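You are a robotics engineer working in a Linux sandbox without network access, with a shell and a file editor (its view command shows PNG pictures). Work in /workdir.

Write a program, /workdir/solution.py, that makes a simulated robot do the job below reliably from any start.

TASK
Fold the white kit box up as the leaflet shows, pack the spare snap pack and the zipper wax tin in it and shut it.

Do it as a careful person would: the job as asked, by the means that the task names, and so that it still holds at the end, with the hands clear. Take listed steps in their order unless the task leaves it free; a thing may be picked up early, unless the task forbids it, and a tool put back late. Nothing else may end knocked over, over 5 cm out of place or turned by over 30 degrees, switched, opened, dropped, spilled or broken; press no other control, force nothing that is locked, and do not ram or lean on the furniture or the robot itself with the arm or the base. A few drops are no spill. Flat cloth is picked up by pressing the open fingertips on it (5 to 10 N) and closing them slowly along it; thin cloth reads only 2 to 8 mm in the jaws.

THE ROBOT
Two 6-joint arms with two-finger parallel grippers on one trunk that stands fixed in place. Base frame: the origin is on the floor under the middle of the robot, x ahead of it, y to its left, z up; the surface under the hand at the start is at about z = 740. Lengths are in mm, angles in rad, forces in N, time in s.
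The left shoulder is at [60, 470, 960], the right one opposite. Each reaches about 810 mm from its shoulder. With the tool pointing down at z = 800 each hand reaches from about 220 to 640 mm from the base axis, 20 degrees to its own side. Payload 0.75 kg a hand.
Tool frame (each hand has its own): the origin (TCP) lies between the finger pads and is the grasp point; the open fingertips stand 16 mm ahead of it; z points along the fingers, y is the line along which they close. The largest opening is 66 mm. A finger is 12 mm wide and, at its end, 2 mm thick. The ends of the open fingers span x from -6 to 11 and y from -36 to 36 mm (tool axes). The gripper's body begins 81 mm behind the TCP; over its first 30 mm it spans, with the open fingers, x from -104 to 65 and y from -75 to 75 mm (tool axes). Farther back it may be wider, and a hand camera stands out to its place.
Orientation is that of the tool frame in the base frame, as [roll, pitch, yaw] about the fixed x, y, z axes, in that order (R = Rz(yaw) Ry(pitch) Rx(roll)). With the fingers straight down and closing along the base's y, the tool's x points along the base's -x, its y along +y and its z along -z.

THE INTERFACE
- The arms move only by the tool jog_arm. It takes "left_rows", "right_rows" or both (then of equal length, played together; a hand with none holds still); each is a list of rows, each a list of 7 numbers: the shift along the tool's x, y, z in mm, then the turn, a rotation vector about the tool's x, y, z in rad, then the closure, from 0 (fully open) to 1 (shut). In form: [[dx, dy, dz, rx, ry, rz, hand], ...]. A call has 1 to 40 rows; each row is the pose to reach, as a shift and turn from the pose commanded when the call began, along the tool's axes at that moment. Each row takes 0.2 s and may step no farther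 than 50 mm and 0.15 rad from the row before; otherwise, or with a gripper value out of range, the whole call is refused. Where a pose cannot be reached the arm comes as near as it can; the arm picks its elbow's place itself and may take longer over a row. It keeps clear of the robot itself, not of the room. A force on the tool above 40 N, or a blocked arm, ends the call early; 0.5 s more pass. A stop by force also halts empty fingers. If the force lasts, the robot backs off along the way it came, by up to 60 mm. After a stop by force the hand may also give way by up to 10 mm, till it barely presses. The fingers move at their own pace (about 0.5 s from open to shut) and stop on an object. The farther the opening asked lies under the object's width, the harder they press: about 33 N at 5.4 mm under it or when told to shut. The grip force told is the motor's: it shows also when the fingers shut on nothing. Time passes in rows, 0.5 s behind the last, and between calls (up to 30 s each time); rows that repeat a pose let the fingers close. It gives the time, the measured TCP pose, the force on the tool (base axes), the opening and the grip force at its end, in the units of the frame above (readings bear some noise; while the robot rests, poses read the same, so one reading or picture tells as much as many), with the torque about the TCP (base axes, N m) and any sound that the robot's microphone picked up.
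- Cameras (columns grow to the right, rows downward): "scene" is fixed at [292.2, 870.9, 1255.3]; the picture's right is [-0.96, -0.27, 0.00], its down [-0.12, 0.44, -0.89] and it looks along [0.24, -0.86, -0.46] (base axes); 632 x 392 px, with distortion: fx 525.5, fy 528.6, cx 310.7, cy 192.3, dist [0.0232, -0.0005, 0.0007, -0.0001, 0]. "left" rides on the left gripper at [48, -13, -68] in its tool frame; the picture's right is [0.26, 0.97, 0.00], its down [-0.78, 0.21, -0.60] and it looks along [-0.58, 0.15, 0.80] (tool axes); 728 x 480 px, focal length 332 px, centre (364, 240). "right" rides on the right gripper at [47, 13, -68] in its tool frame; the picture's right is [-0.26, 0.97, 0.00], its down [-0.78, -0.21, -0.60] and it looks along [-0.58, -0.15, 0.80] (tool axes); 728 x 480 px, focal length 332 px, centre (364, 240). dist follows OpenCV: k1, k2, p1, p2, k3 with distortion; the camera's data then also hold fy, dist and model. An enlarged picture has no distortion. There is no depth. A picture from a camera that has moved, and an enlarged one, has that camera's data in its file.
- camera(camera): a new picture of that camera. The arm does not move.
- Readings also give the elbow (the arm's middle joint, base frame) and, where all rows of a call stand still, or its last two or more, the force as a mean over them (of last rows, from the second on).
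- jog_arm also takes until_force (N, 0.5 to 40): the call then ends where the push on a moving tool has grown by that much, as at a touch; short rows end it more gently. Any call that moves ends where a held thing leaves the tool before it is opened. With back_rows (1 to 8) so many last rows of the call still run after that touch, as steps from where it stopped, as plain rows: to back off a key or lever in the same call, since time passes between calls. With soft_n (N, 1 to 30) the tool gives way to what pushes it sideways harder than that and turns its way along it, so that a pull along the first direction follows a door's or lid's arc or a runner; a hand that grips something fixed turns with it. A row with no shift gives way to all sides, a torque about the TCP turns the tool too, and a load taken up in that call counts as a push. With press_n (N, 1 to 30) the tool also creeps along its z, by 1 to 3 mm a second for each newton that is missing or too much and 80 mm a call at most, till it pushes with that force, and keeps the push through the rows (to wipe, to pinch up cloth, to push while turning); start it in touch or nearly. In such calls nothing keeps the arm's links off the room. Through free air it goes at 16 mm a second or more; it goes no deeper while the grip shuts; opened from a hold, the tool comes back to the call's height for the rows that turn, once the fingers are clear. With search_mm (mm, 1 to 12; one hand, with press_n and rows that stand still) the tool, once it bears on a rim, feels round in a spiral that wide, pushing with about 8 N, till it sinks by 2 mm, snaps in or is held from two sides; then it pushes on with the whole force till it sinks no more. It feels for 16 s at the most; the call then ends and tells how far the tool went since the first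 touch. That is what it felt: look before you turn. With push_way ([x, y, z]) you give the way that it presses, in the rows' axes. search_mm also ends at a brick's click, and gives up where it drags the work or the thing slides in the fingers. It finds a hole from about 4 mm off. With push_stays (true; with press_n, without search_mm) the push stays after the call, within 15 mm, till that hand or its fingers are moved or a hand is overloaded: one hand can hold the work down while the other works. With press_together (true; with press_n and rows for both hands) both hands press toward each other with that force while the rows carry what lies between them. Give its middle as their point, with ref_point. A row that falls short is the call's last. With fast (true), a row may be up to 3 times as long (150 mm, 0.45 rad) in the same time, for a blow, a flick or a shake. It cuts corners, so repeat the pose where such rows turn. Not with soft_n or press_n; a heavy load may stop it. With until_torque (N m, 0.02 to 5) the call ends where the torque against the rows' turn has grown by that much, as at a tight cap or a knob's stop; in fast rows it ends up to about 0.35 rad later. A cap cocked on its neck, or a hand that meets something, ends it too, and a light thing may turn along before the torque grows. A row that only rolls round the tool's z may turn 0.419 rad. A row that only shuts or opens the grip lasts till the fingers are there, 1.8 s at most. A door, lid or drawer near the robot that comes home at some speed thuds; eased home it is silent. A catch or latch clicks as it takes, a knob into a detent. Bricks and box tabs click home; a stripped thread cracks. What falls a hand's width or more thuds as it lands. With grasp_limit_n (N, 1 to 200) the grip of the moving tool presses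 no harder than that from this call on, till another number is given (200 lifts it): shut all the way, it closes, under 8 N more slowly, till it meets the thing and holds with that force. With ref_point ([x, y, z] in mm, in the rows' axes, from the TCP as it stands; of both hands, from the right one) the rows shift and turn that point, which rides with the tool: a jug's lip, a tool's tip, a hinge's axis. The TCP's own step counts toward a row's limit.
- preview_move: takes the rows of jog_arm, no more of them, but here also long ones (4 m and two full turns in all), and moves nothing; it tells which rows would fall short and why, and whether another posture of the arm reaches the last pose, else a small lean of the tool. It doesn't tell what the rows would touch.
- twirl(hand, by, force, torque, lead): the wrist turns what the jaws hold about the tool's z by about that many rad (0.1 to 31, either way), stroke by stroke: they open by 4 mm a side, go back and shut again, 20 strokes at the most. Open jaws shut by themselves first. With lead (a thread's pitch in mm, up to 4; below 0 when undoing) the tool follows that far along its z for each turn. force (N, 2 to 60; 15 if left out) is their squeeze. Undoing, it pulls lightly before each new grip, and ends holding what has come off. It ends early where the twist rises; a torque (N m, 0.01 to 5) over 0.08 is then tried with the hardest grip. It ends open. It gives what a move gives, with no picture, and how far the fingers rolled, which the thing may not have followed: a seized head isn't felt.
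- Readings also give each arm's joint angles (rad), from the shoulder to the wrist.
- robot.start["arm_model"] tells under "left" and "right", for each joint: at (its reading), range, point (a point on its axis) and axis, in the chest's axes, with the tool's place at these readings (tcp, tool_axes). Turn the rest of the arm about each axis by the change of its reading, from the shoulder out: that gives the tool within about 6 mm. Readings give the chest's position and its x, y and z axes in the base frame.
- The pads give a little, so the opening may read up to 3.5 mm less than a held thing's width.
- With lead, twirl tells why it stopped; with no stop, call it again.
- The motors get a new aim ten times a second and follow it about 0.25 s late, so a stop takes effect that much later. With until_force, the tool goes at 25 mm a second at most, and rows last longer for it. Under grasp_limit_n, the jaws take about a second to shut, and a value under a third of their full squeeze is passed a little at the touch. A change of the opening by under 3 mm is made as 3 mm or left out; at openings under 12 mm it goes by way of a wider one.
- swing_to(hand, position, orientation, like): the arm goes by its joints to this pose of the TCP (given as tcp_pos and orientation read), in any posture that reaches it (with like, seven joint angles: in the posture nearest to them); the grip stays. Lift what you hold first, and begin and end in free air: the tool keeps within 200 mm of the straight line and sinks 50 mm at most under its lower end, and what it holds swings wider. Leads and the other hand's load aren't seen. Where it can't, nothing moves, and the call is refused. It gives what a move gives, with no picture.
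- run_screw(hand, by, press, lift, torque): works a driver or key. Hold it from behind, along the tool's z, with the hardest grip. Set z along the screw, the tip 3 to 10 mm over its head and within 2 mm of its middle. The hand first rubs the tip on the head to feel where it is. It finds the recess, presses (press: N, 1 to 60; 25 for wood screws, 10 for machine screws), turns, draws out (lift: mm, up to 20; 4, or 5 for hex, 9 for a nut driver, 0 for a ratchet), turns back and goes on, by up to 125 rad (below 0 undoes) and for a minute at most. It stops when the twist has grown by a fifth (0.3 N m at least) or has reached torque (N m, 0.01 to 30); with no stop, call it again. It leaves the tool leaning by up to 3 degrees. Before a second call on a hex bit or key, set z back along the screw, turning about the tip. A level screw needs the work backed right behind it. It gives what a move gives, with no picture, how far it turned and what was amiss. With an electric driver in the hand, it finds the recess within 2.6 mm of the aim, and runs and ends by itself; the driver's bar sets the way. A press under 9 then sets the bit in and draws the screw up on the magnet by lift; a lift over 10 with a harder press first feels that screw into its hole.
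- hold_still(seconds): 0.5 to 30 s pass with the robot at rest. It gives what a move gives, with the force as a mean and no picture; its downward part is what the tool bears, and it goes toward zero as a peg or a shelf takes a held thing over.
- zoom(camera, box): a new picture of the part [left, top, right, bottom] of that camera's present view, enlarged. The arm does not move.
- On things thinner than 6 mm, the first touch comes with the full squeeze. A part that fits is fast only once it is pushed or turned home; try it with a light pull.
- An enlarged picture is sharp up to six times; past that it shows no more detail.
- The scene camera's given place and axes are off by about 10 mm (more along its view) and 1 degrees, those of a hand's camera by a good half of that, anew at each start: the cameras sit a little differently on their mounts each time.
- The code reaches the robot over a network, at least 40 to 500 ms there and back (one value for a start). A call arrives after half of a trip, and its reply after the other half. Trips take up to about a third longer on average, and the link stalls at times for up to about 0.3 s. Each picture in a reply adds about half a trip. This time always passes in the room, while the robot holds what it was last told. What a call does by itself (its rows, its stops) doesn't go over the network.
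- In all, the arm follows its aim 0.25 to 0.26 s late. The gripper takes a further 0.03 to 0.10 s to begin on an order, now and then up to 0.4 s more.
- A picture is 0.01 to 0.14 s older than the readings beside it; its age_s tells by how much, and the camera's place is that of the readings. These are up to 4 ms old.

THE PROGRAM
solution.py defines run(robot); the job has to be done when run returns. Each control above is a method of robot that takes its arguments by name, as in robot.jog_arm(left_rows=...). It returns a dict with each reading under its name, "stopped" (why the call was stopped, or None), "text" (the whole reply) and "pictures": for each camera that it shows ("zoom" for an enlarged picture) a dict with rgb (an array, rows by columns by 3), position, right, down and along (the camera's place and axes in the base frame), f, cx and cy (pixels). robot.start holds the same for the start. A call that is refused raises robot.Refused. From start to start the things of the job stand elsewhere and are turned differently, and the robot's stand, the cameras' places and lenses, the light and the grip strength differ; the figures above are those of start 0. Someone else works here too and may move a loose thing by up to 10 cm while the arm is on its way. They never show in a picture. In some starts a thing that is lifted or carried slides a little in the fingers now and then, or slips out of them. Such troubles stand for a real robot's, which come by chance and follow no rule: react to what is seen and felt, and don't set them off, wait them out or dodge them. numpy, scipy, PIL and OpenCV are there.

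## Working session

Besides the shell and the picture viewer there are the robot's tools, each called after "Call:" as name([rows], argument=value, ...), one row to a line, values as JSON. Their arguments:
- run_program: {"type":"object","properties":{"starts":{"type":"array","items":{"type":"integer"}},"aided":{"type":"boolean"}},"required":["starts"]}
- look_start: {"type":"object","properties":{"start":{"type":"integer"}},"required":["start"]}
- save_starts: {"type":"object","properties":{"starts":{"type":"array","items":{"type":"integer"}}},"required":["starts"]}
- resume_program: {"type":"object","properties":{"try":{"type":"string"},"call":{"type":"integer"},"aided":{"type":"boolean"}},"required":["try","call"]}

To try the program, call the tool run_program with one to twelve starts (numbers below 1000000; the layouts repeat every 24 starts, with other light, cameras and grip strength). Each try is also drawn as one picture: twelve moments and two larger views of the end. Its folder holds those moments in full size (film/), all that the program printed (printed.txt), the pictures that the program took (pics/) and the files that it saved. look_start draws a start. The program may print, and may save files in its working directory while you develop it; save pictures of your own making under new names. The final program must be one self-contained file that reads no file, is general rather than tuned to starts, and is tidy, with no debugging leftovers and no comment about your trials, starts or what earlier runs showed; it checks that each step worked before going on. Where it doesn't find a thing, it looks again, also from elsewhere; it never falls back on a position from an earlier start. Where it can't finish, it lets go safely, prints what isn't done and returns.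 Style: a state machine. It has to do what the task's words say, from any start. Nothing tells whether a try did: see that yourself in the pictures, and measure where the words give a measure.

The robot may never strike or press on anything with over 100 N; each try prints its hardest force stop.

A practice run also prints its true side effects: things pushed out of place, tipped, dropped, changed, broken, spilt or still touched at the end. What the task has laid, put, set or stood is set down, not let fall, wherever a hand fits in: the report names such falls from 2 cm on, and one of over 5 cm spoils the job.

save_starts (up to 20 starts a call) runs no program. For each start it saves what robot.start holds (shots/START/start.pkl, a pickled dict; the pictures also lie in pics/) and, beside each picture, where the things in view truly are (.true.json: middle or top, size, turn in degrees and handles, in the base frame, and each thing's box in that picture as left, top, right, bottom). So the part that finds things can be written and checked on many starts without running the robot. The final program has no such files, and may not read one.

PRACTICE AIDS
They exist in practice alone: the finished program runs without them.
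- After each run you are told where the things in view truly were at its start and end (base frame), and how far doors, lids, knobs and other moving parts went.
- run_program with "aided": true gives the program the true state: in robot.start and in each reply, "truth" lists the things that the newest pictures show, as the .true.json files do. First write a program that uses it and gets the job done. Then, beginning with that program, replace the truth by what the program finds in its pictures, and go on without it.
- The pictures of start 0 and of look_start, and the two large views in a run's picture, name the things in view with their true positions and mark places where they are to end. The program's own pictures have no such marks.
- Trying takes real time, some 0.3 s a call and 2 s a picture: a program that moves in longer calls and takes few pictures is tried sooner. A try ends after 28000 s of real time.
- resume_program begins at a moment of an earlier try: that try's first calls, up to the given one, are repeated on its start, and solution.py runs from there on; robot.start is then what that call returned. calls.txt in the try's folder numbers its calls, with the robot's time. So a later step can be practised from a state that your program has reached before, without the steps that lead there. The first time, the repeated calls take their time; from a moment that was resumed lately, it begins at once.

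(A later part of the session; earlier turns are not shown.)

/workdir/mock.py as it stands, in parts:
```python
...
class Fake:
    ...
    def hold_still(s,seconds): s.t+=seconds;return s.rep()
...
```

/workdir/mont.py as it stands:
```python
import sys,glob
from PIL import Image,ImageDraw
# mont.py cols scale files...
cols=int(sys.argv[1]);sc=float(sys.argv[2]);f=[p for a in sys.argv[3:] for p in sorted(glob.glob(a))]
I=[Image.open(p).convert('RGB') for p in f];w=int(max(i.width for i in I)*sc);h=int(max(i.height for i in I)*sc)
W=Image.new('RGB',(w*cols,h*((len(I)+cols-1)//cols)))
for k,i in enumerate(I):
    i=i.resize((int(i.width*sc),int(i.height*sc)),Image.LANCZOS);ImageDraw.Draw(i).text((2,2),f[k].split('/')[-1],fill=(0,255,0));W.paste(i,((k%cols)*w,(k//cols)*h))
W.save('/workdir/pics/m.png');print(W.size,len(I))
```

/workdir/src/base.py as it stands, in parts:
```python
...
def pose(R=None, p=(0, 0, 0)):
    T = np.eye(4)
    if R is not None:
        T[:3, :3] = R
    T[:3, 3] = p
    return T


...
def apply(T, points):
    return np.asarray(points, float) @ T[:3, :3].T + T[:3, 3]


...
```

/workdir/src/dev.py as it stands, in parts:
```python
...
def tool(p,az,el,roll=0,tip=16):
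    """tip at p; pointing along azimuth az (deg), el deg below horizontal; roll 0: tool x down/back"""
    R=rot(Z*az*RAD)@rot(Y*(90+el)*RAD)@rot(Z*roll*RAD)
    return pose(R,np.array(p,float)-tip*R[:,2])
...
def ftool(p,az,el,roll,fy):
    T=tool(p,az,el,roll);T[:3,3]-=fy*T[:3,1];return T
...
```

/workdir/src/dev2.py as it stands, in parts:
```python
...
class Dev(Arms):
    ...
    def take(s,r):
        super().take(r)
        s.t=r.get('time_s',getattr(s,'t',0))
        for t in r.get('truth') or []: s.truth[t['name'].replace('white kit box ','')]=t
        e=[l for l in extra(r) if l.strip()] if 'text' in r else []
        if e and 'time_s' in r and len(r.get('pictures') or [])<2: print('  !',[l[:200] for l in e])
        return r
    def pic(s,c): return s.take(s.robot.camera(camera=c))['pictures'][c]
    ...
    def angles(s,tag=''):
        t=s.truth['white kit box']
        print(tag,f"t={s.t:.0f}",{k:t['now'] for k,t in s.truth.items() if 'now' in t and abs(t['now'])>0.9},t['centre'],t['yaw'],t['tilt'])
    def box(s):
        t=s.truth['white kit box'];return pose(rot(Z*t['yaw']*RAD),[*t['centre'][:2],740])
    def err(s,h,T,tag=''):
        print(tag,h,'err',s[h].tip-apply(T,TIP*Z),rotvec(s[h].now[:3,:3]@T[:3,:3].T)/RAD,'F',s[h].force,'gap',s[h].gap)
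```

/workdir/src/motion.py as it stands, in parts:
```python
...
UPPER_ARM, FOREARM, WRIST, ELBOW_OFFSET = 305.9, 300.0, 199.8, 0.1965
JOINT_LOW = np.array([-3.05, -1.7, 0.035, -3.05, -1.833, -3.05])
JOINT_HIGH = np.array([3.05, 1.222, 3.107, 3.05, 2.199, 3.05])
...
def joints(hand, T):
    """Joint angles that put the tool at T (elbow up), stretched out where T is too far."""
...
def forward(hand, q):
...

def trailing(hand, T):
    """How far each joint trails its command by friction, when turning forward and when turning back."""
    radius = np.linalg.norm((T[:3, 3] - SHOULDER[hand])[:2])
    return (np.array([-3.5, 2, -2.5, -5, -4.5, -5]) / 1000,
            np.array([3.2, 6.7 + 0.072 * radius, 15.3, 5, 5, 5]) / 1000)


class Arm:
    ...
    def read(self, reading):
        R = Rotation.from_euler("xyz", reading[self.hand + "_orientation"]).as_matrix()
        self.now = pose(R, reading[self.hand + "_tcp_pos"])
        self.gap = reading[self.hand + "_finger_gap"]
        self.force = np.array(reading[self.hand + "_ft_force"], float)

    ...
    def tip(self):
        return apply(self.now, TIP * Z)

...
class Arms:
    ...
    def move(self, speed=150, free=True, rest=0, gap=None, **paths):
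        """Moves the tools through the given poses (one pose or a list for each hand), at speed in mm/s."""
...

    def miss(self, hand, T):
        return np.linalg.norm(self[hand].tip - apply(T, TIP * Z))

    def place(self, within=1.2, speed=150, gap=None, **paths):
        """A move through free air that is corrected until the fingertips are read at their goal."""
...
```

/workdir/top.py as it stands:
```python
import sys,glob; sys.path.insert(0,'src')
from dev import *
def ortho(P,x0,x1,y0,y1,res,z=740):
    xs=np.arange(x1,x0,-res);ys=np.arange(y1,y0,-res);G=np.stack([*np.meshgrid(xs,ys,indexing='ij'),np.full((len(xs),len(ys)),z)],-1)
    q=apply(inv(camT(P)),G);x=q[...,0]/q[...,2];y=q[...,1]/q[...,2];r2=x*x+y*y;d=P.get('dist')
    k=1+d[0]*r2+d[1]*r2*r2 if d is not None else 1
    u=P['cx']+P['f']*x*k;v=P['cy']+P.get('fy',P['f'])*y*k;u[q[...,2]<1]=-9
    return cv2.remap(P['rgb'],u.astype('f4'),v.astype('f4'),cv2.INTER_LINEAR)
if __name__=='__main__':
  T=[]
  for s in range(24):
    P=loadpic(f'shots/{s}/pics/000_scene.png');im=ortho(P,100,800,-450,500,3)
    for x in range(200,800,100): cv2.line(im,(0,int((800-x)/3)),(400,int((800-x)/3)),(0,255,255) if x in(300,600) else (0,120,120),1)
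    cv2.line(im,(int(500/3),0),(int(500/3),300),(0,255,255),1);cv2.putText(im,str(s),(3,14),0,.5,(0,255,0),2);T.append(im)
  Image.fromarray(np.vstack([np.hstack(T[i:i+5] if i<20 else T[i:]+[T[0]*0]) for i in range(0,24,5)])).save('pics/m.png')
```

View /workdir/pics/m.png

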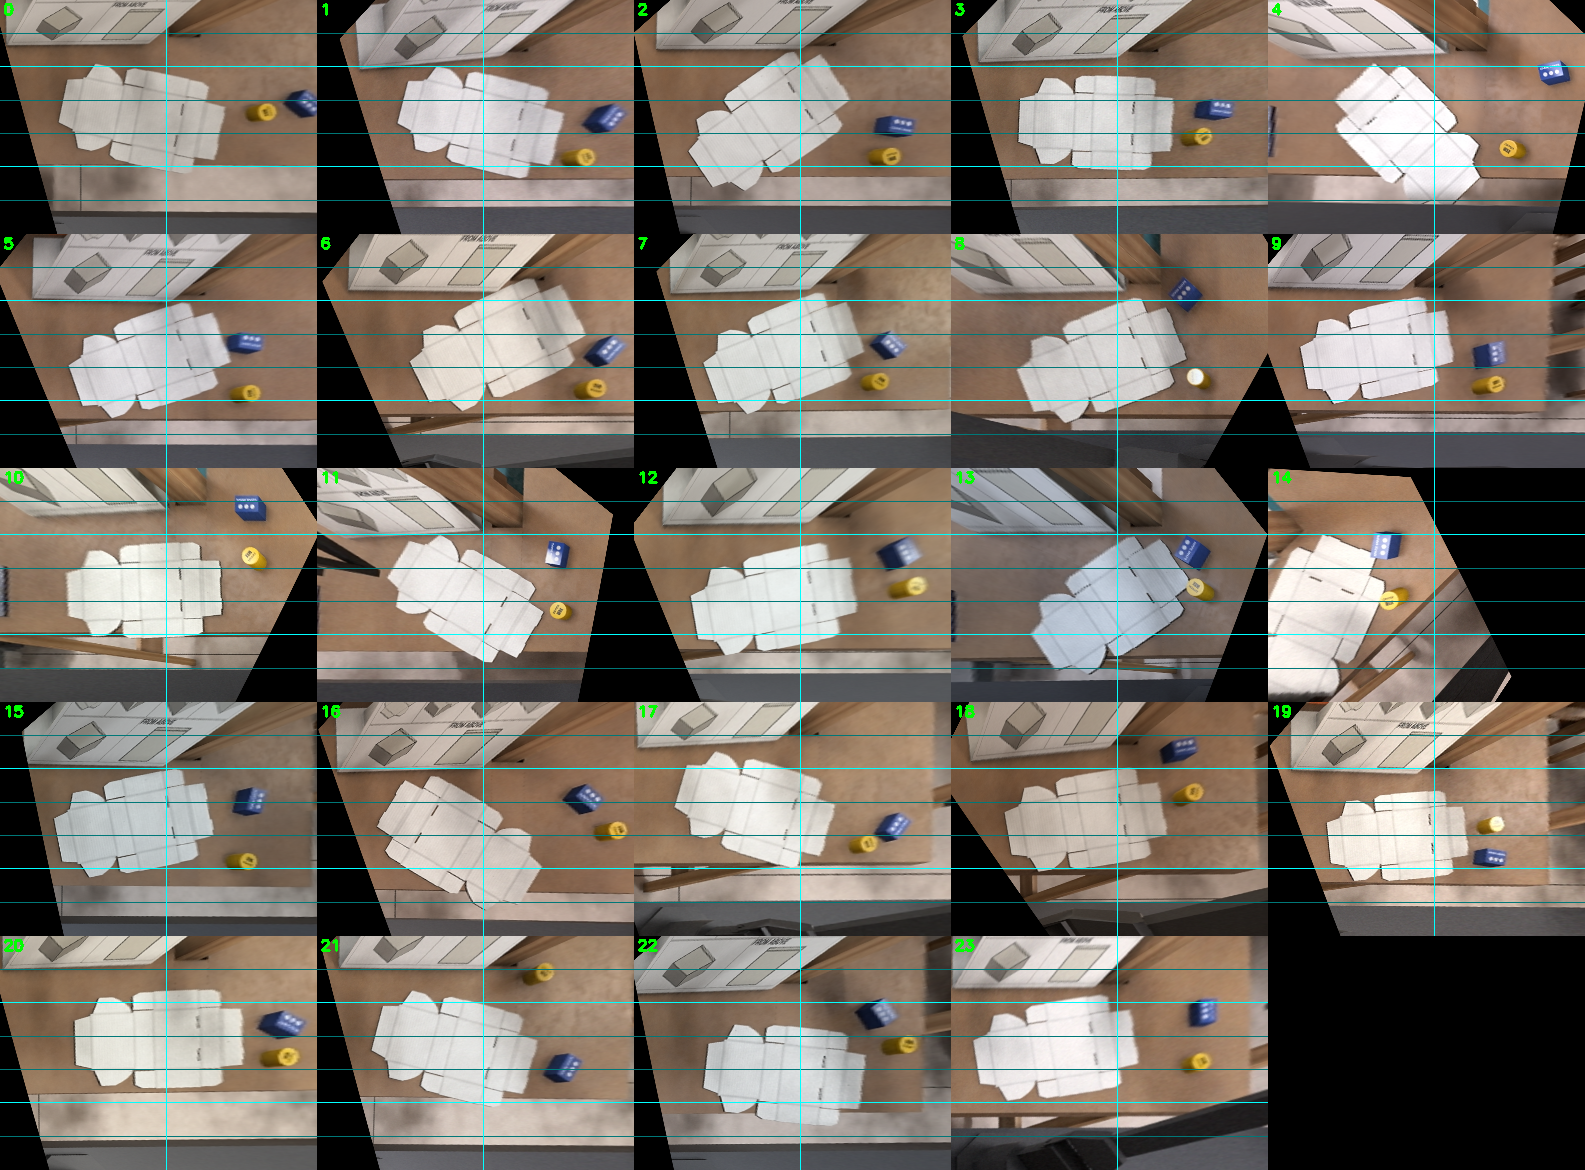

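```bash
cd /workdir
cat > solution.py <<'E'
import sys; sys.path.insert(0,'/workdir/src')
from dev2 import *
def run(robot):
    b=Dev(robot);B=b.box()
    b.move(right=tool([400,-330,880],150,60,180));b.pic('right')
    b.move(right=tool([400,-250,880],90,70,0))
    hold=lambda z:B@tool([-10,40,z],-60,55,0)
    b.place(left=hold(14));b.move(left=hold(-6),speed=30,free=False);b.err('left',hold(3))
    def R(v,z,el,u=0): return b.box()@ftool([u,v,z],90,el,90,-34)
    for el,push,speed in [(55,6,40),(55,6,200),(75,6,100),(40,6,100),(75,12,200)]:
        b.pic('left');u=-20
        b.move(right=R(-195,30,el,u));b.place(right=R(-190,6,el,u));b.move(right=R(-190,-1.5,el,u),speed=20,free=False);z=b['right'].tip[2]
        P=R(-190,0,el,u);print(el,push,speed,apply(b['right'].now,[0,-34,16]),b['right'].force)
        Bx=b.box();W=lambda v,z:Bx@ftool([u,v,z],90,el,90,-34)
        b.move(right=W(-181.5+push*.5,-1),speed=25,free=False);print('   in',apply(inv(Bx)@b['right'].now,[0,-34,16]),b['right'].force)
        b.pic('left');b.angles('   ')
        b.move(right=[W(-181.5+push,8),W(-181.5+push+3,18)],speed=speed,free=False);print('   up',apply(inv(Bx)@b['right'].now,[0,-34,16]),b['right'].force)
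        b.pic('right');b.angles('   ')
        b.move(right=R(-200,40,el,u))
E
python mock.py 20
```

```text
ok 52 calls 57 s
```

Call:
run_program(starts=[20], aided=true)

```text
start 20: the program ran to its end; ended at 62 s after 62 calls; force stops 0; side effects: wj kit box is still touched; picture: runs/025_start20/film.png
truly, at the start (base frame, mm): white kit box middle [463.0, 6.0, 741.0], turned 1.0 degrees; spare snap pack middle [494.0, -266.0, 749.0], turned 61.0 degrees; white kit box inside top [463.0, 8.0, 743.0], turned 1.0 degrees; zipper wax tin middle [401.0, -258.0, 749.0], turned 152.0 degrees; white kit box left back ear middle [347.0, 97.0, 741.0], turned to 0.0 degrees (shut 90.0, open 0.0); white kit box left side middle [349.0, 4.0, 741.0], turned to 0.0 degrees (shut 90.0, open 0.0); white kit box left lid wing middle [357.0, 190.0, 741.0], turned to 0.0 degrees (shut 90.0, open 0.0); white kit box back wall middle [461.0, 100.0, 741.0], turned to -0.0 degrees (shut 90.0, open 0.0); white kit box lid middle [460.0, 189.0, 741.0], turned to 0.0 degrees (shut 90.0, open 0.0); white kit box left front ear middle [351.0, -89.0, 741.0], turned to -0.0 degrees (shut 90.0, open 0.0); white kit box inner wall middle [466.0, -150.0, 741.0], turned to -0.0 degrees (shut 90.0, open 0.0); white kit box front wall middle [465.0, -88.0, 741.0], turned to -0.0 degrees (shut 90.0, open 0.0); white kit box lid flap middle [458.0, 274.0, 741.0], turned to 0.0 degrees (shut 90.0, open 0.0); white kit box wall top middle [465.0, -119.0, 741.0], turned to -0.0 degrees (shut 90.0, open 0.0); white kit box right back ear middle [575.0, 100.0, 741.0], turned to 0.0 degrees (shut 90.0, open 0.0); white kit box right lid wing middle [562.0, 194.0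, 741.0], turned to 0.0 degrees (shut 90.0, open 0.0)
truly, at the end (base frame, mm): white kit box middle [471.0, 11.0, 742.0], turned -1.0 degrees; spare snap pack middle [494.0, -266.0, 749.0], turned 61.0 degrees; white kit box inside top [471.0, 13.0, 743.0], turned -1.0 degrees; zipper wax tin middle [401.0, -258.0, 749.0], turned 152.0 degrees; white kit box back wall middle [473.0, 105.0, 741.0], turned to 0.0 degrees (shut 90.0, open 0.0); white kit box inner wall middle [469.0, -145.0, 742.0], turned to 0.9 degrees (shut 90.0, open 0.0); white kit box wall top middle [470.0, -114.0, 742.0], turned to 0.8 degrees (shut 90.0, open 0.0); white kit box front wall middle [470.0, -83.0, 742.0], turned to -0.1 degrees (shut 90.0, open 0.0); white kit box left back ear middle [359.0, 105.0, 742.0], turned to 1.2 degrees (shut 90.0, open 0.0); white kit box left side middle [357.0, 13.0, 742.0], turned to 0.0 degrees (shut 90.0, open 0.0); white kit box right back ear middle [587.0, 102.0, 742.0], turned to 1.3 degrees (shut 90.0, open 0.0); white kit box right side middle [585.0, 9.0, 742.0], turned to 0.0 degrees (shut 90.0, open 0.0); white kit box left front ear middle [356.0, -80.0, 742.0], turned to 0.1 degrees (shut 90.0, open 0.0); white kit box lid middle [474.0, 194.0, 742.0], turned to 0.0 degrees (shut 90.0, open 0.0); white kit box right front ear middle [584.0, -83.0, 742.0], turned to 0.1 degrees (shut 90.0, open 0.0); white kit box left lid wing middle [371.0, 199.0, 742.0], turned to 0.0 degrees (shut 90.0, open 0.0)
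truly, parts that move: white kit box left back ear turns from 90 (shut) to 0 (open) degrees: 0 at the start, 0 to 1.4 on the way, 1.2 at the end; white kit box left side turns from 90 (shut) to 0 (open) degrees: 0 at the start, 0 to 0 on the way, 0 at the end; white kit box left lid wing turns from 90 (shut) to 0 (open) degrees: 0 at the start, 0 to 0 on the way, 0 at the end; white kit box back wall turns from 90 (shut) to 0 (open) degrees: -0 at the start, -0 to 1.5 on the way, 0 at the end; white kit box lid turns from 90 (shut) to 0 (open) degrees: 0 at the start, 0 to 0.1 on the way, 0 at the end; white kit box left front ear turns from 90 (shut) to 0 (open) degrees: -0 at the start, -0 to 0.1 on the way, 0.1 at the end; white kit box inner wall turns from 90 (shut) to 0 (open) degrees: -0 at the start, -0 to 3.1 on the way, 0.9 at the end; white kit box front wall turns from 90 (shut) to 0 (open) degrees: -0 at the start, -0.3 to 5.6 on the way, -0.1 at the end
 left err [ 5.7 -2.4  2. ] [-1.  -1.3  0.1] F [-6.6  5.3 12.2] gap 65.6
55 6 40 [ 450.6 -184.4  741.2] [-7.7 -5.7  8.8]
   in [ -16.3 -185.1    0.9] [ -9.8 -11.6  11.4]
    t=20 {} [466.0, 3.0, 742.0] 1.0 0
   up [ -21.  -172.9   18.4] [-0.2  0.9 -4. ]
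    t=22 {'wall top': 1.0} [467.0, 4.0, 742.0] 1.0 0
55 6 200 [ 450.4 -187.4  740.9] [-9.8 -9.  13.1]
   in [ -16.8 -181.8    1.1] [-6.1 -9.8 10.4]
    t=30 {'front wall': 1.0, 'wall top': 1.0} [467.0, 4.0, 742.0] 1.0 0
   up [ -16.2 -178.2   14.1] [-1.3 -4.4 -4.3]
    t=32 {'left back ear': 1.4, 'back wall': 1.5, 'inner wall': 2.3, 'front wall': 4.8, 'wall top': 2.8, 'right back ear': 1.4} [467.0, 4.0, 743.0] 0.0 2
75 6 100 [ 448.2 -184.7  739.7] [-6.  -3.7  4.1]
   in [ -18.4 -184.9   -0.2] [ -9.2 -10.9   6.5]
    t=38 {'left back ear': 1.3, 'right back ear': 1.3} [468.0, 4.0, 742.0] 0.0 0
   up [ -16.7 -182.    12.4] [-1.  -6.4 -4.7]
    t=40 {'left back ear': 1.3, 'back wall': 1.4, 'inner wall': 1.0, 'front wall': 3.1, 'wall top': 1.4, 'right back ear': 1.3} [469.0, 6.0, 743.0] 0.0 1
40 6 100 [ 450.9 -184.1  742.1] [-9.5 -4.1  7.7]
   in [ -16.1 -180.5    2.3] [-5.7 -5.9  7.2]
    t=49 {'left back ear': 1.3, 'inner wall': 1.2, 'wall top': 1.0, 'right back ear': 1.3} [470.0, 6.0, 742.0] 0.0 0
   up [ -18.7 -175.    17.2] [ 4.5 -0.9 -5.2]
    t=50 {'left back ear': 1.3, 'back wall': 1.4, 'inner wall': 2.3, 'front wall': 5.6, 'wall top': 2.8, 'right back ear': 1.3} [469.0, 7.0, 743.0] 0.0 1
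75 12 200 [ 446.3 -184.5  739.8] [ 0.5  0.5 10.1]
   in [ -19.7 -184.3   -0.3] [-11.4 -13.6  10.5]
    t=60 {'left back ear': 1.3, 'right back ear': 1.3} [469.0, 6.0, 742.0] 0.0 0
   up [ -18.9 -178.4   13.1] [-0.9 -7.2 -4.1]
    t=61 {'left back ear': 1.2, 'inner wall': 3.1, 'front wall': 4.4, 'wall top': 3.6, 'right back ear': 1.3} [471.0, 11.0, 742.0] -1.0 0
```

```bash
cd /workdir; ls runs/025_start20/pics/*.png | head -8; f=$(ls runs/025_start20/pics/*right.png | sed -n '2p;5p'); python mont.py 3 0.7 $f runs/025_start20/film/$(ls runs/025_start20/film | sed -n 10p)
```

```text
runs/025_start20/pics/000_left.png
runs/025_start20/pics/000_right.png
runs/025_start20/pics/000_scene.png
runs/025_start20/pics/002_right.png
runs/025_start20/pics/010_left.png
runs/025_start20/pics/016_left.png
runs/025_start20/pics/018_right.png
runs/025_start20/pics/021_left.png
(1527, 336) 3
```

View /workdir/pics/m.png

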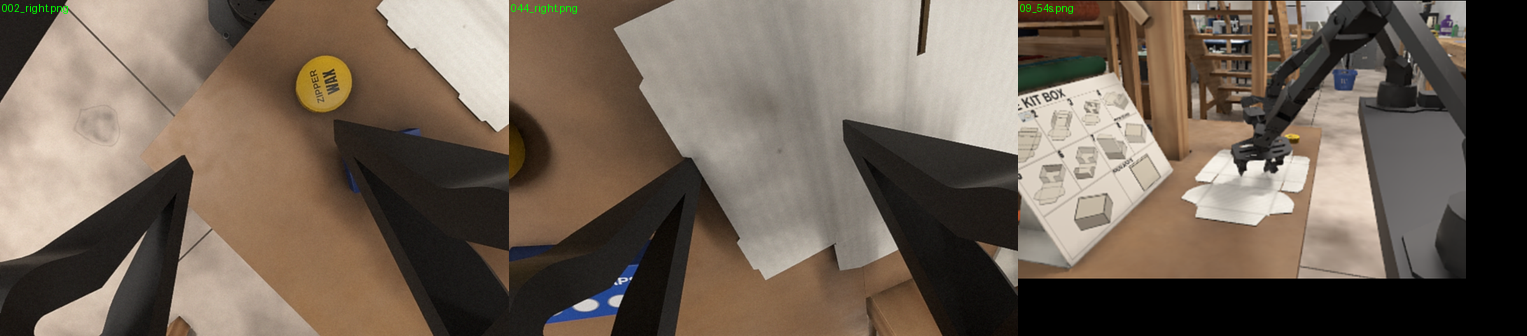

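```bash
cd /workdir
cat > solution.py <<'E'
import sys; sys.path.insert(0,'/workdir/src')
from dev2 import *
def BP(x,y,yaw): return pose(rot(Z*yaw*RAD),[x,y,740])
def run(robot):
    b=Dev(robot);B=b.box()
    b.move(right=tool([380,-280,880],70,70,0))
    H=lambda z:tool([0,20,z],-20,62,0)
    b.move(left=B@H(50));b.place(left=B@H(12));b.move(left=B@H(-5),speed=30,free=False);b.err('left',B@H(3))
    path=[BP(385,30,0)]+[BP(385,30,a) for a in range(-10,-91,-10)]
    b.move(left=path[0]@H(-5),speed=80,free=False);b.err('left',path[0]@H(3));b.pic('right');b.angles()
    b.move(left=[P@H(-5) for P in path],speed=80,free=False);b.err('left',path[-1]@H(3));b.pic('right');b.angles()
    b.move(left=path[-1]@H(40),speed=80);b.pic('left');b.angles();B=b.box()
    def scoop(h,o,s,el,rise):
        H=lambda z:B@tool([-s*10,0,z],90-s*90,60,0)
        az=90+s*90
        W=lambda u,z:B@ftool([s*u,0,z],az,el,90,-34)
        b.move(**{o:H(50),h:W(170,60)});b.place(**{o:H(12)});b.move(**{o:H(-6)},speed=30,free=False)
        b.pic(h);b.angles('held');Bx=b.box();W=lambda u,z:Bx@ftool([s*u,0,z],az,el,90,-34)
        b.place(**{h:W(146,6)});b.move(**{h:W(146,-1)},speed=20,free=False)
        tip=lambda t:print('  ',t,apply(inv(Bx)@b[h].now,[0,-34,16]),b[h].force)
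        tip('down')
        b.move(**{h:[W(136,-1),W(130,rise),W(115,rise+2)]},speed=40,free=False);tip('in');b.pic(h);b.angles(f'el {el}')
        arc=lambda a,r=40:W(86.5+r*math.cos(a*RAD)+2*math.sin(a*RAD),r*math.sin(a*RAD)+2-2*math.cos(a*RAD))
        b.move(**{h:[arc(a) for a in range(30,136,15)]},speed=80);b.take(robot.hold_still(seconds=4));b.pic(h);b.angles('over')
        b.move(**{h:[arc(a) for a in range(135,59,-15)]+[W(150,80)],});b.move(**{o:H(80)});b.pic(h);b.angles('rel')
    scoop('left','right',-1,50,6);B=b.box()
    scoop('right','left',1,65,8)
E
python mock.py 20; python mock.py 20 385 30 -90
```

```text
WARN call 11 {'right limit': [0.75, 1.34, 0.2, 0.36, 1.98, -2.34]}
WARN call 12 {'right limit': [0.74, 1.39, 0.26, 0.36, 1.9, -2.36]}
WARN call 13 {'right limit': [0.75, 1.35, 0.2, 0.36, 1.93, -2.36]}
WARN call 14 {'right limit': [0.74, 1.42, 0.28, 0.36, 1.91, -2.37]}
WARN call 15 {'right limit': [0.75, 1.34, 0.23, 0.37, 1.9, -2.36]}
WARN call 16 {'right limit': [0.74, 1.42, 0.3, 0.34, 1.85, -2.39]}
WARN call 22 {'hands': (11.0, 'f1', 'f2')}
WARN call 23 {'hands': (-8.1, 'mount', 'mount')}
WARN call 24 {'hands': (-3.2, 'mount', 'mount')}
WARN call 25 {'right limit': [0.74, 1.3, 0.2, 0.38, 2.03, -2.32], 'right table cam': np.float64(742.0)}
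WARN call 26 {'right limit': [0.64, 1.37, 0.2, 0.26, 1.98, -0.87], 'hands': (-0.4, 'mount', 'mount')}
WARN call 27 {'hands': (-3.0, 'mount', 'mount')}
WARN call 28 {'hands': (-6.5, 'mount', 'mount')}
WARN call 29 {'hands': (-3.0, 'mount', 'mount')}
WARN call 30 {'hands': (-6.5, 'mount', 'mount')}
WARN call 31 {'hands': (-9.7, 'mount', 'mount')}
WARN call 32 {'right limit': [0.67, 1.38, 0.2, 0.28, 1.91, -0.88], 'hands': (-17.7, 'mount', 'mount')}
WARN call 33 {'right limit': [0.66, 1.38, 0.2, 0.26, 1.91, -0.87], 'hands': (-16.8, 'mount', 'mount')}
WARN call 34 {'right limit': [0.67, 1.38, 0.2, 0.28, 1.91, -0.88], 'hands': (-17.6, 'mount', 'mount')}
WARN call 35 {'right limit': [0.66, 1.38, 0.2, 0.26, 1.91, -0.87], 'hands': (-16.9, 'mount', 'mount')}
WARN call 36 {'right limit': [0.67, 1.39, 0.2, 0.28, 1.9, -0.89], 'hands': (-17.6, 'mount', 'mount')}
WARN call 37 {'right limit': [0.67, 1.39, 0.2, 0.28, 1.9, -0.89], 'hands': (-17.7, 'mount', 'mount')}
WARN call 38 {'right limit': [0.7, 1.32, 0.2, 0.29, 1.92, -0.85], 'hands': (-17.6, 'mount', 'mount')}
WARN call 39 {'right limit': [0.75, 1.32, 0.24, 0.31, 1.9, -0.8], 'hands': (-21.9, 'mount', 'mount')}
WARN call 40 {'right limit': [0.66, 1.23, 0.2, 0.27, 2.01, -0.86], 'hands': (-21.9, 'mount', 'mount')}
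WARN call 41 {'hands': (-14.1, 'mount', 'mount')}
ok 41 calls 87 s
WARN call 11 {'left limit': [-0.53, 0.43, 1.97, -1.02, 0.66, -3.08]}
WARN call 23 {'hands': (1.8, 'f1', 'mount')}
WARN call 24 {'hands': (-0.4, 'f1', 'mount')}
WARN call 26 {'left limit': [-0.55, 0.39, 1.98, -1.03, 0.65, -3.11]}
WARN call 38 {'hands': (-13.7, 'mount', 'rail')}
WARN call 39 {'hands': (-10.6, 'mount', 'f1')}
ok 40 calls 67 s
```

```bash
cd /workdir; sed -i 's/H=lambda z:B@tool(\[-s\*10,0,z\],90-s\*90,60,0)/H=lambda z:B@tool([-s*28,0,z],90-s*90,54,0)/; s/def BP(x/TR=lambda:0\ndef BP(x/' solution.py; python mock.py 20 385 30 -90
```

```text
WARN call 11 {'left limit': [-0.53, 0.43, 1.97, -1.02, 0.66, -3.08]}
WARN call 26 {'left limit': [-0.55, 0.41, 1.96, -1.06, 0.65, 3.08]}
WARN call 38 {'hands': (4.5, 'mount', 'rail')}
WARN call 39 {'hands': (10.7, 'mount', 'f1')}
ok 40 calls 67 s
```

```bash
cd /workdir; sed -i 's/az,el,90,-34)/az,el,90*s,-34*s)/g; s/\[0,-34,16\]/[0,-34*s,16]/' solution.py; python mock.py 20 385 30 -90
```

```text
WARN call 38 {'hands': (4.4, 'mount', 'rail')}
WARN call 39 {'hands': (10.6, 'mount', 'f1')}
ok 40 calls 68 s
```

Call:
run_program(starts=[20], aided=true)

```text
start 20: the program ran to its end; ended at 77 s after 51 calls; force stops 0; side effects: none; picture: runs/026_start20/film.png
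truly, at the start (base frame, mm): white kit box middle [463.0, 6.0, 741.0], turned 1.0 degrees; spare snap pack middle [494.0, -266.0, 749.0], turned 61.0 degrees; white kit box inside top [463.0, 8.0, 743.0], turned 1.0 degrees; zipper wax tin middle [401.0, -258.0, 749.0], turned 152.0 degrees; white kit box left back ear middle [347.0, 97.0, 741.0], turned to 0.0 degrees (shut 90.0, open 0.0); white kit box left side middle [349.0, 4.0, 741.0], turned to 0.0 degrees (shut 90.0, open 0.0); white kit box left lid wing middle [357.0, 190.0, 741.0], turned to 0.0 degrees (shut 90.0, open 0.0); white kit box back wall middle [461.0, 100.0, 741.0], turned to -0.0 degrees (shut 90.0, open 0.0); white kit box lid middle [460.0, 189.0, 741.0], turned to 0.0 degrees (shut 90.0, open 0.0); white kit box left front ear middle [351.0, -89.0, 741.0], turned to -0.0 degrees (shut 90.0, open 0.0); white kit box inner wall middle [466.0, -150.0, 741.0], turned to -0.0 degrees (shut 90.0, open 0.0); white kit box front wall middle [465.0, -88.0, 741.0], turned to -0.0 degrees (shut 90.0, open 0.0); white kit box lid flap middle [458.0, 274.0, 741.0], turned to 0.0 degrees (shut 90.0, open 0.0); white kit box wall top middle [465.0, -119.0, 741.0], turned to -0.0 degrees (shut 90.0, open 0.0); white kit box right back ear middle [575.0, 100.0, 741.0], turned to 0.0 degrees (shut 90.0, open 0.0); white kit box right lid wing middle [562.0, 194.0, 741.0], turned to 0.0 degrees (shut 90.0, open 0.0)
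truly, at the end (base frame, mm): white kit box middle [454.0, -32.0, 742.0], turned -7.0 degrees; spare snap pack middle [494.0, -266.0, 749.0], turned 61.0 degrees; white kit box inside top [455.0, -30.0, 743.0], turned -7.0 degrees; zipper wax tin middle [401.0, -258.0, 749.0], turned 152.0 degrees; white kit box front wall middle [443.0, -125.0, 742.0], turned to -0.0 degrees (shut 90.0, open 0.0); white kit box left back ear middle [352.0, 74.0, 742.0], turned to 0.0 degrees (shut 90.0, open 0.0); white kit box wall top middle [439.0, -156.0, 741.0], turned to 0.0 degrees (shut 90.0, open 0.0); white kit box left side middle [341.0, -18.0, 742.0], turned to 0.2 degrees (shut 90.0, open 0.0); white kit box inner wall middle [436.0, -186.0, 741.0], turned to 0.0 degrees (shut 90.0, open 0.0); white kit box left front ear middle [330.0, -110.0, 742.0], turned to -0.0 degrees (shut 90.0, open 0.0); white kit box right side middle [568.0, -46.0, 742.0], turned to 0.0 degrees (shut 90.0, open 0.0); white kit box right front ear middle [556.0, -138.0, 742.0], turned to 0.0 degrees (shut 90.0, open 0.0); white kit box back wall middle [466.0, 62.0, 742.0], turned to -0.0 degrees (shut 90.0, open 0.0); white kit box left lid wing middle [375.0, 165.0, 742.0], turned to 0.0 degrees (shut 90.0, open 0.0); white kit box right back ear middle [579.0, 46.0, 742.0], turned to 0.0 degrees (shut 90.0, open 0.0); white kit box lid middle [476.0, 150.0, 741.0], turned to 0.0 degrees (shut 90.0, open 0.0)
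truly, parts that move: white kit box left back ear turns from 90 (shut) to 0 (open) degrees: 0 at the start, 0 to 0 on the way, 0 at the end; white kit box left side turns from 90 (shut) to 0 (open) degrees: 0 at the start, 0 to 0.2 on the way, 0.2 at the end; white kit box left lid wing turns from 90 (shut) to 0 (open) degrees: 0 at the start, 0 to 0 on the way, 0 at the end; white kit box back wall turns from 90 (shut) to 0 (open) degrees: -0 at the start, -0 to -0 on the way, -0 at the end; white kit box lid turns from 90 (shut) to 0 (open) degrees: 0 at the start, 0 to 0 on the way, 0 at the end; white kit box left front ear turns from 90 (shut) to 0 (open) degrees: -0 at the start, -0 to -0 on the way, -0 at the end; white kit box inner wall turns from 90 (shut) to 0 (open) degrees: -0 at the start, -0 to -0 on the way, 0 at the end; white kit box front wall turns from 90 (shut) to 0 (open) degrees: -0 at the start, -0 to -0 on the way, -0 at the end
! ['left hand out of reach, approached as far as the arm can: row 6 (row 6: joint 6 at its end (1 is at the shoulder); short by 10.0 mm and 0.0 rad)']
over t=41 {} [454.0, -32.0, 742.0] -7.0 0
  ! ['left hand out of reach, approached as far as the arm can: row 1 (row 1: joint 6 at its end (1 is at the shoulder); short by 12.0 mm and 0.017 rad)']
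rel t=44 {} [454.0, -32.0, 742.0] -7.0 0
  ! ['left hand out of reach, approached as far as the arm can: row 1 (row 1: joint 6 at its end (1 is at the shoulder); short by 8.0 mm and 0.052 rad)']
  ! ['left hand out of reach, approached as far as the arm can: row 1 (row 1: joint 6 at its end (1 is at the shoulder); short by 5.0 mm and 0.105 rad)']
  ! ['left hand out of reach, approached as far as the arm can: row 1 (row 1: joint 6 at its end (1 is at the shoulder); short by 5.0 mm and 0.105 rad)']
  ! ['left hand out of reach, approached as far as the arm can: row 1 (row 1: joint 6 at its end (1 is at the shoulder); short by 5.0 mm and 0.105 rad)']
  ! ['left hand out of reach, approached as far as the arm can: row 1 (row 1: joint 6 at its end (1 is at the shoulder); short by 5.0 mm and 0.105 rad)']
  ! ['left hand out of reach, approached as far as the arm can: row 2 (row 2: joint 6 at its end (1 is at the shoulder); short by 4.0 mm and 0.07 rad)']
held t=50 {} [454.0, -32.0, 742.0] -7.0 0
  ! ['right hand out of reach, approached as far as the arm can: row 13 (row 13: joint 2 at its end (1 is at the shoulder); short by 8.0 mm and 0.105 rad)']
  ! ['right hand out of reach, approached as far as the arm can: row 2 (row 2: joint 2 at its end (1 is at the shoulder); short by 5.0 mm and 0.035 rad)']
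  ! ['right hand out of reach, approached as far as the arm can: row 2 (row 2: joint 2 at its end (1 is at the shoulder); short by 4.0 mm and 0.017 rad)']
  ! ['right hand out of reach, approached as far as the arm can: row 2 (row 2: joint 2 at its end (1 is at the shoulder); short by 5.0 mm and 0.017 rad)']
  ! ['right hand out of reach, approached as far as the arm can: row 2 (row 2: joint 2 at its end (1 is at the shoulder); short by 4.0 mm and 0.017 rad)']
   down [ 51.7 -76.2  21.1] [-4.2 -2.   1.7]
   in [ 40.5 -61.5  40.7] [-3.3 -2.8 -3. ]
el 65 t=62 {} [454.0, -32.0, 742.0] -7.0 0
over t=70 {} [454.0, -32.0, 742.0] -7.0 0
  ! ['right hand out of reach, approached as far as the arm can: row 3 (row 3: joint 2 at its end (1 is at the shoulder); short by 8.0 mm and 0.017 rad)']
rel t=77 {} [454.0, -32.0, 742.0] -7.0 0
```

```bash
cd /workdir; head -22 runs/026_start20/printed.txt | cut -c1-220; python - <<'E'
import pickle
d=pickle.load(open('shots/20/start.pkl','rb'))['arm_model']
for h in d: print(h,[(j['range']) for j in d[h]['joints']] if 'joints' in d[h] else d[h])
E
```

```text
 left err [ 4.6 -3.5  5. ] [-0.5 -1.1 -0.3] F [-8.  10.5 16.2] gap 66.0
 left err [ 7.6 -6.2  5.6] [-1.  -1.2 -0.4] F [ 5.8 -5.9  1.9] gap 66.0
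 t=12 {} [416.0, 15.0, 742.0] 0.0 0
 left err [ 4.9 -1.5 -1.7] [-0.7 -0.6  1. ] F [-6.4  5.3  8.1] gap 66.0
 t=17 {} [449.0, -33.0, 742.0] -7.0 0
 t=19 {} [448.0, -32.0, 742.0] -7.0 0
  ! ['right hand out of reach, approached as far as the arm can: row 25 (row 25: joint 2 at its end (1 is at the shoulder); short by 4.0 mm and 0.052 rad)']
  ! ['right hand out of reach, approached as far as the arm can: row 1 (row 1: joint 2 at its end (1 is at the shoulder); short by 7.0 mm and 0.017 rad)']
  ! ['right hand out of reach, approached as far as the arm can: row 1 (row 1: joint 2 at its end (1 is at the shoulder); short by 8.0 mm and 0.035 rad)']
  ! ['right hand out of reach, approached as far as the arm can: row 1 (row 1: joint 2 at its end (1 is at the shoulder); short by 8.0 mm and 0.035 rad)']
  ! ['right hand out of reach, approached as far as the arm can: row 1 (row 1: joint 2 at its end (1 is at the shoulder); short by 8.0 mm and 0.017 rad)']
  ! ['right hand out of reach, approached as far as the arm can: row 1 (row 1: joint 2 at its end (1 is at the shoulder); short by 6.0 mm and 0.0 rad)']
held t=29 {} [448.0, -32.0, 742.0] -7.0 0
   down [-145.3    2.    -1.9] [ 1.2 -2.9  2.2]
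   in [-137.4    1.9   -1.4] [-20.5  22.7   9. ]
el 50 t=34 {} [449.0, -32.0, 742.0] -7.0 0
  ! ['left hand out of reach, approached as far as the arm can: row 6 (row 6: joint 6 at its end (1 is at the shoulder); short by 10.0 mm and 0.0 rad)']
over t=41 {} [454.0, -32.0, 742.0] -7.0 0
  ! ['left hand out of reach, approached as far as the arm can: row 1 (row 1: joint 6 at its end (1 is at the shoulder); short by 12.0 mm and 0.017 rad)']
rel t=44 {} [454.0, -32.0, 742.0] -7.0 0
  ! ['left hand out of reach, approached as far as the arm can: row 1 (row 1: joint 6 at its end (1 is at the shoulder); short by 8.0 mm and 0.052 rad)']
  ! ['left hand out of reach, approached as far as the arm can: row 1 (row 1: joint 6 at its end (1 is at the shoulder); short by 5.0 mm and 0.105 rad)']
left {'at': [0.93393, 0.43598, 0.0, 1.0287, -0.00087, 1.69245, 0.93026], 'range': [[-3.05433, 3.05433], [-1.81514, 1.22173], [0.0, 0.0], [0.03491, 3.10669], [-3.05433, 3.05433], [-1.8326, 2.19911], [-3.05433, 3.05433]], 'point': [[60.0, 470.0, -48.0], [60.0, 470.0, 0.0], [60.0, 470.0, 0.0], [167.4, 324.8, 246.8], [285.7, 164.9, 268.0], [344.8, 84.9, 278.6], [343.9, 86.3, 173.8]], 'axis': [[0.0, 0.0, -1.0], [0.804, 0.5946, 0.0], [0.0, 0.0, 0.0], [0.804, 0.5946, 0.0], [-0.5913, 0.7995, -0.1059], [0.804, 0.5947, 0.0008], [0.0086, -0.013, 0.9999]], 'slides': [False, False, False, False, False, False, False], 'tcp': [343.2, 87.5, 78.9], 'tool_axes': [[-1.0, 0.0028, 0.0078], [0.0029, 0.9999, 0.013], [-0.0078, 0.013, -0.9999]]}
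right {'at': [0.68103, 0.01798, 0.0, 1.50482, -0.00035, 1.62944, 0.68103], 'range': [[-3.05433, 3.05433], [-1.81514, 1.22173], [0.0, 0.0], [0.03491, 3.10669], [-3.05433, 3.05433], [-1.8326, 2.19911], [-3.05433, 3.05433]], 'point': [[60.0, -470.0, -48.1], [60.0, -470.0, 0.0], [60.0, -470.0, 0.0], [110.4, -429.1, 298.9], [265.6, -303.4, 308.5], [343.2, -240.5, 313.3], [342.4, -241.2, 208.6]], 'axis': [[0.0, 0.0, 1.0], [-0.6296, 0.7769, 0.0], [0.0, 0.0, 0.0], [-0.6296, 0.7769, 0.0], [0.776, 0.6289, 0.048], [-0.6296, 0.7769, -0.0003], [-0.008, -0.0069, -0.9999]], 'slides': [False, False, False, False, False, False, False], 'tcp': [341.7, -241.8, 113.6], 'tool_axes': [[-1.0, 0.0008, 0.0072], [0.0007, 1.0, -0.0069], [-0.0072, -0.0069, -1.0]]}
```

View /workdir/runs/026_start20/film.png

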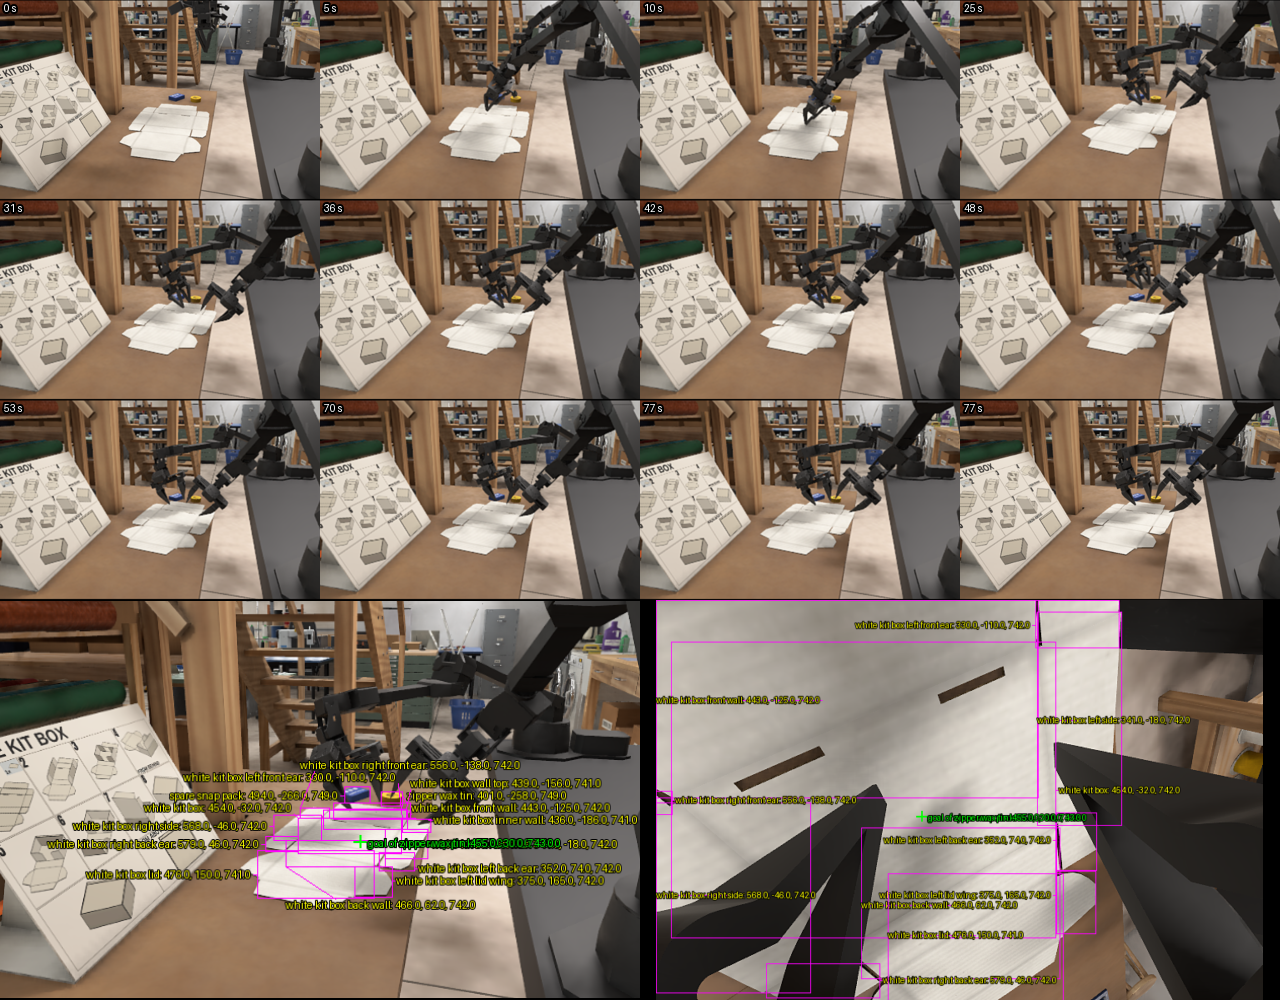

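```bash
cd /workdir
python - <<'E'
s=open('src/motion.py').read()
s=s.replace('''def trailing(hand, T):''','''def spare(hand, T):
    """How far (rad) the arm is from its nearest limit or from the wrist's dead point; negative if T is out of reach."""
    q = joints(hand, T)
    return min((q - JOINT_LOW).min(), (JOINT_HIGH - q).min(), q[4] - 0.15, q[2] - ELBOW_OFFSET - 0.1)


def trailing(hand, T):''')
s=s.replace('''    def miss(self''','''    def travel(self, gap=None, **goals):
        """Goes to the goals evenly in joint angles, which keeps the wrist in its posture."""
        ends = {hand: (joints(hand, self[hand].now), joints(hand, T)) for hand, T in goals.items()}
        count = max(math.ceil(np.abs(b - a).max() / 0.07) for a, b in ends.values()) + 1
        return self.move(220, gap=gap, **{hand: [forward(hand, a + (b - a) * (k + 1) / count) for k in range(count)]
                                          for hand, (a, b) in ends.items()})

    def miss(self''')
open('src/motion.py','w').write(s)
E
cat > solution.py <<'E'
import sys; sys.path.insert(0,'/workdir/src')
from dev2 import *
def run(robot):
    b=Dev(robot);B=b.box();rng=np.random.default_rng(2);c=B[:3,3]
    park={'left':tool([330,330,930],-40,80,0),'right':tool([330,-330,930],40,80,0)}
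    b.travel(**park);out=[]
    for h,s in (('left',1),('right',-1)):
        for i in range(26):
            while True:
                p=[rng.uniform(330,500),s*rng.uniform(-40,200),rng.uniform(790,900)]
                T=tool(p,-s*rng.uniform(0,110),rng.uniform(50,88),rng.choice([0,0,90*s,-90*s]))
                look=T[:3,:3]@[-.58,0,.8];cam=apply(T,[48,0,-68]);hit=cam+look*(740-cam[2])/look[2]
                q=joints(h,T)
                if spare(h,T)>.08 and look[2]<-.55 and np.linalg.norm((hit-c)[:2])<170 and np.abs(q-joints(h,b[h].now)).max()<2.2: break
            b.travel(**{h:T});r=b.reply;P=b.pic(h);out.append((h,b[h].now,b[h].way,P,b[h].gap))
        b.travel(**{h:park[h]})
    pickle.dump(dict(views=out,truth=b.truth),open('views.pkl','wb'))
E
python mock.py 20; rm -f views.pkl
```

```text
ok 55 calls 247 s
```

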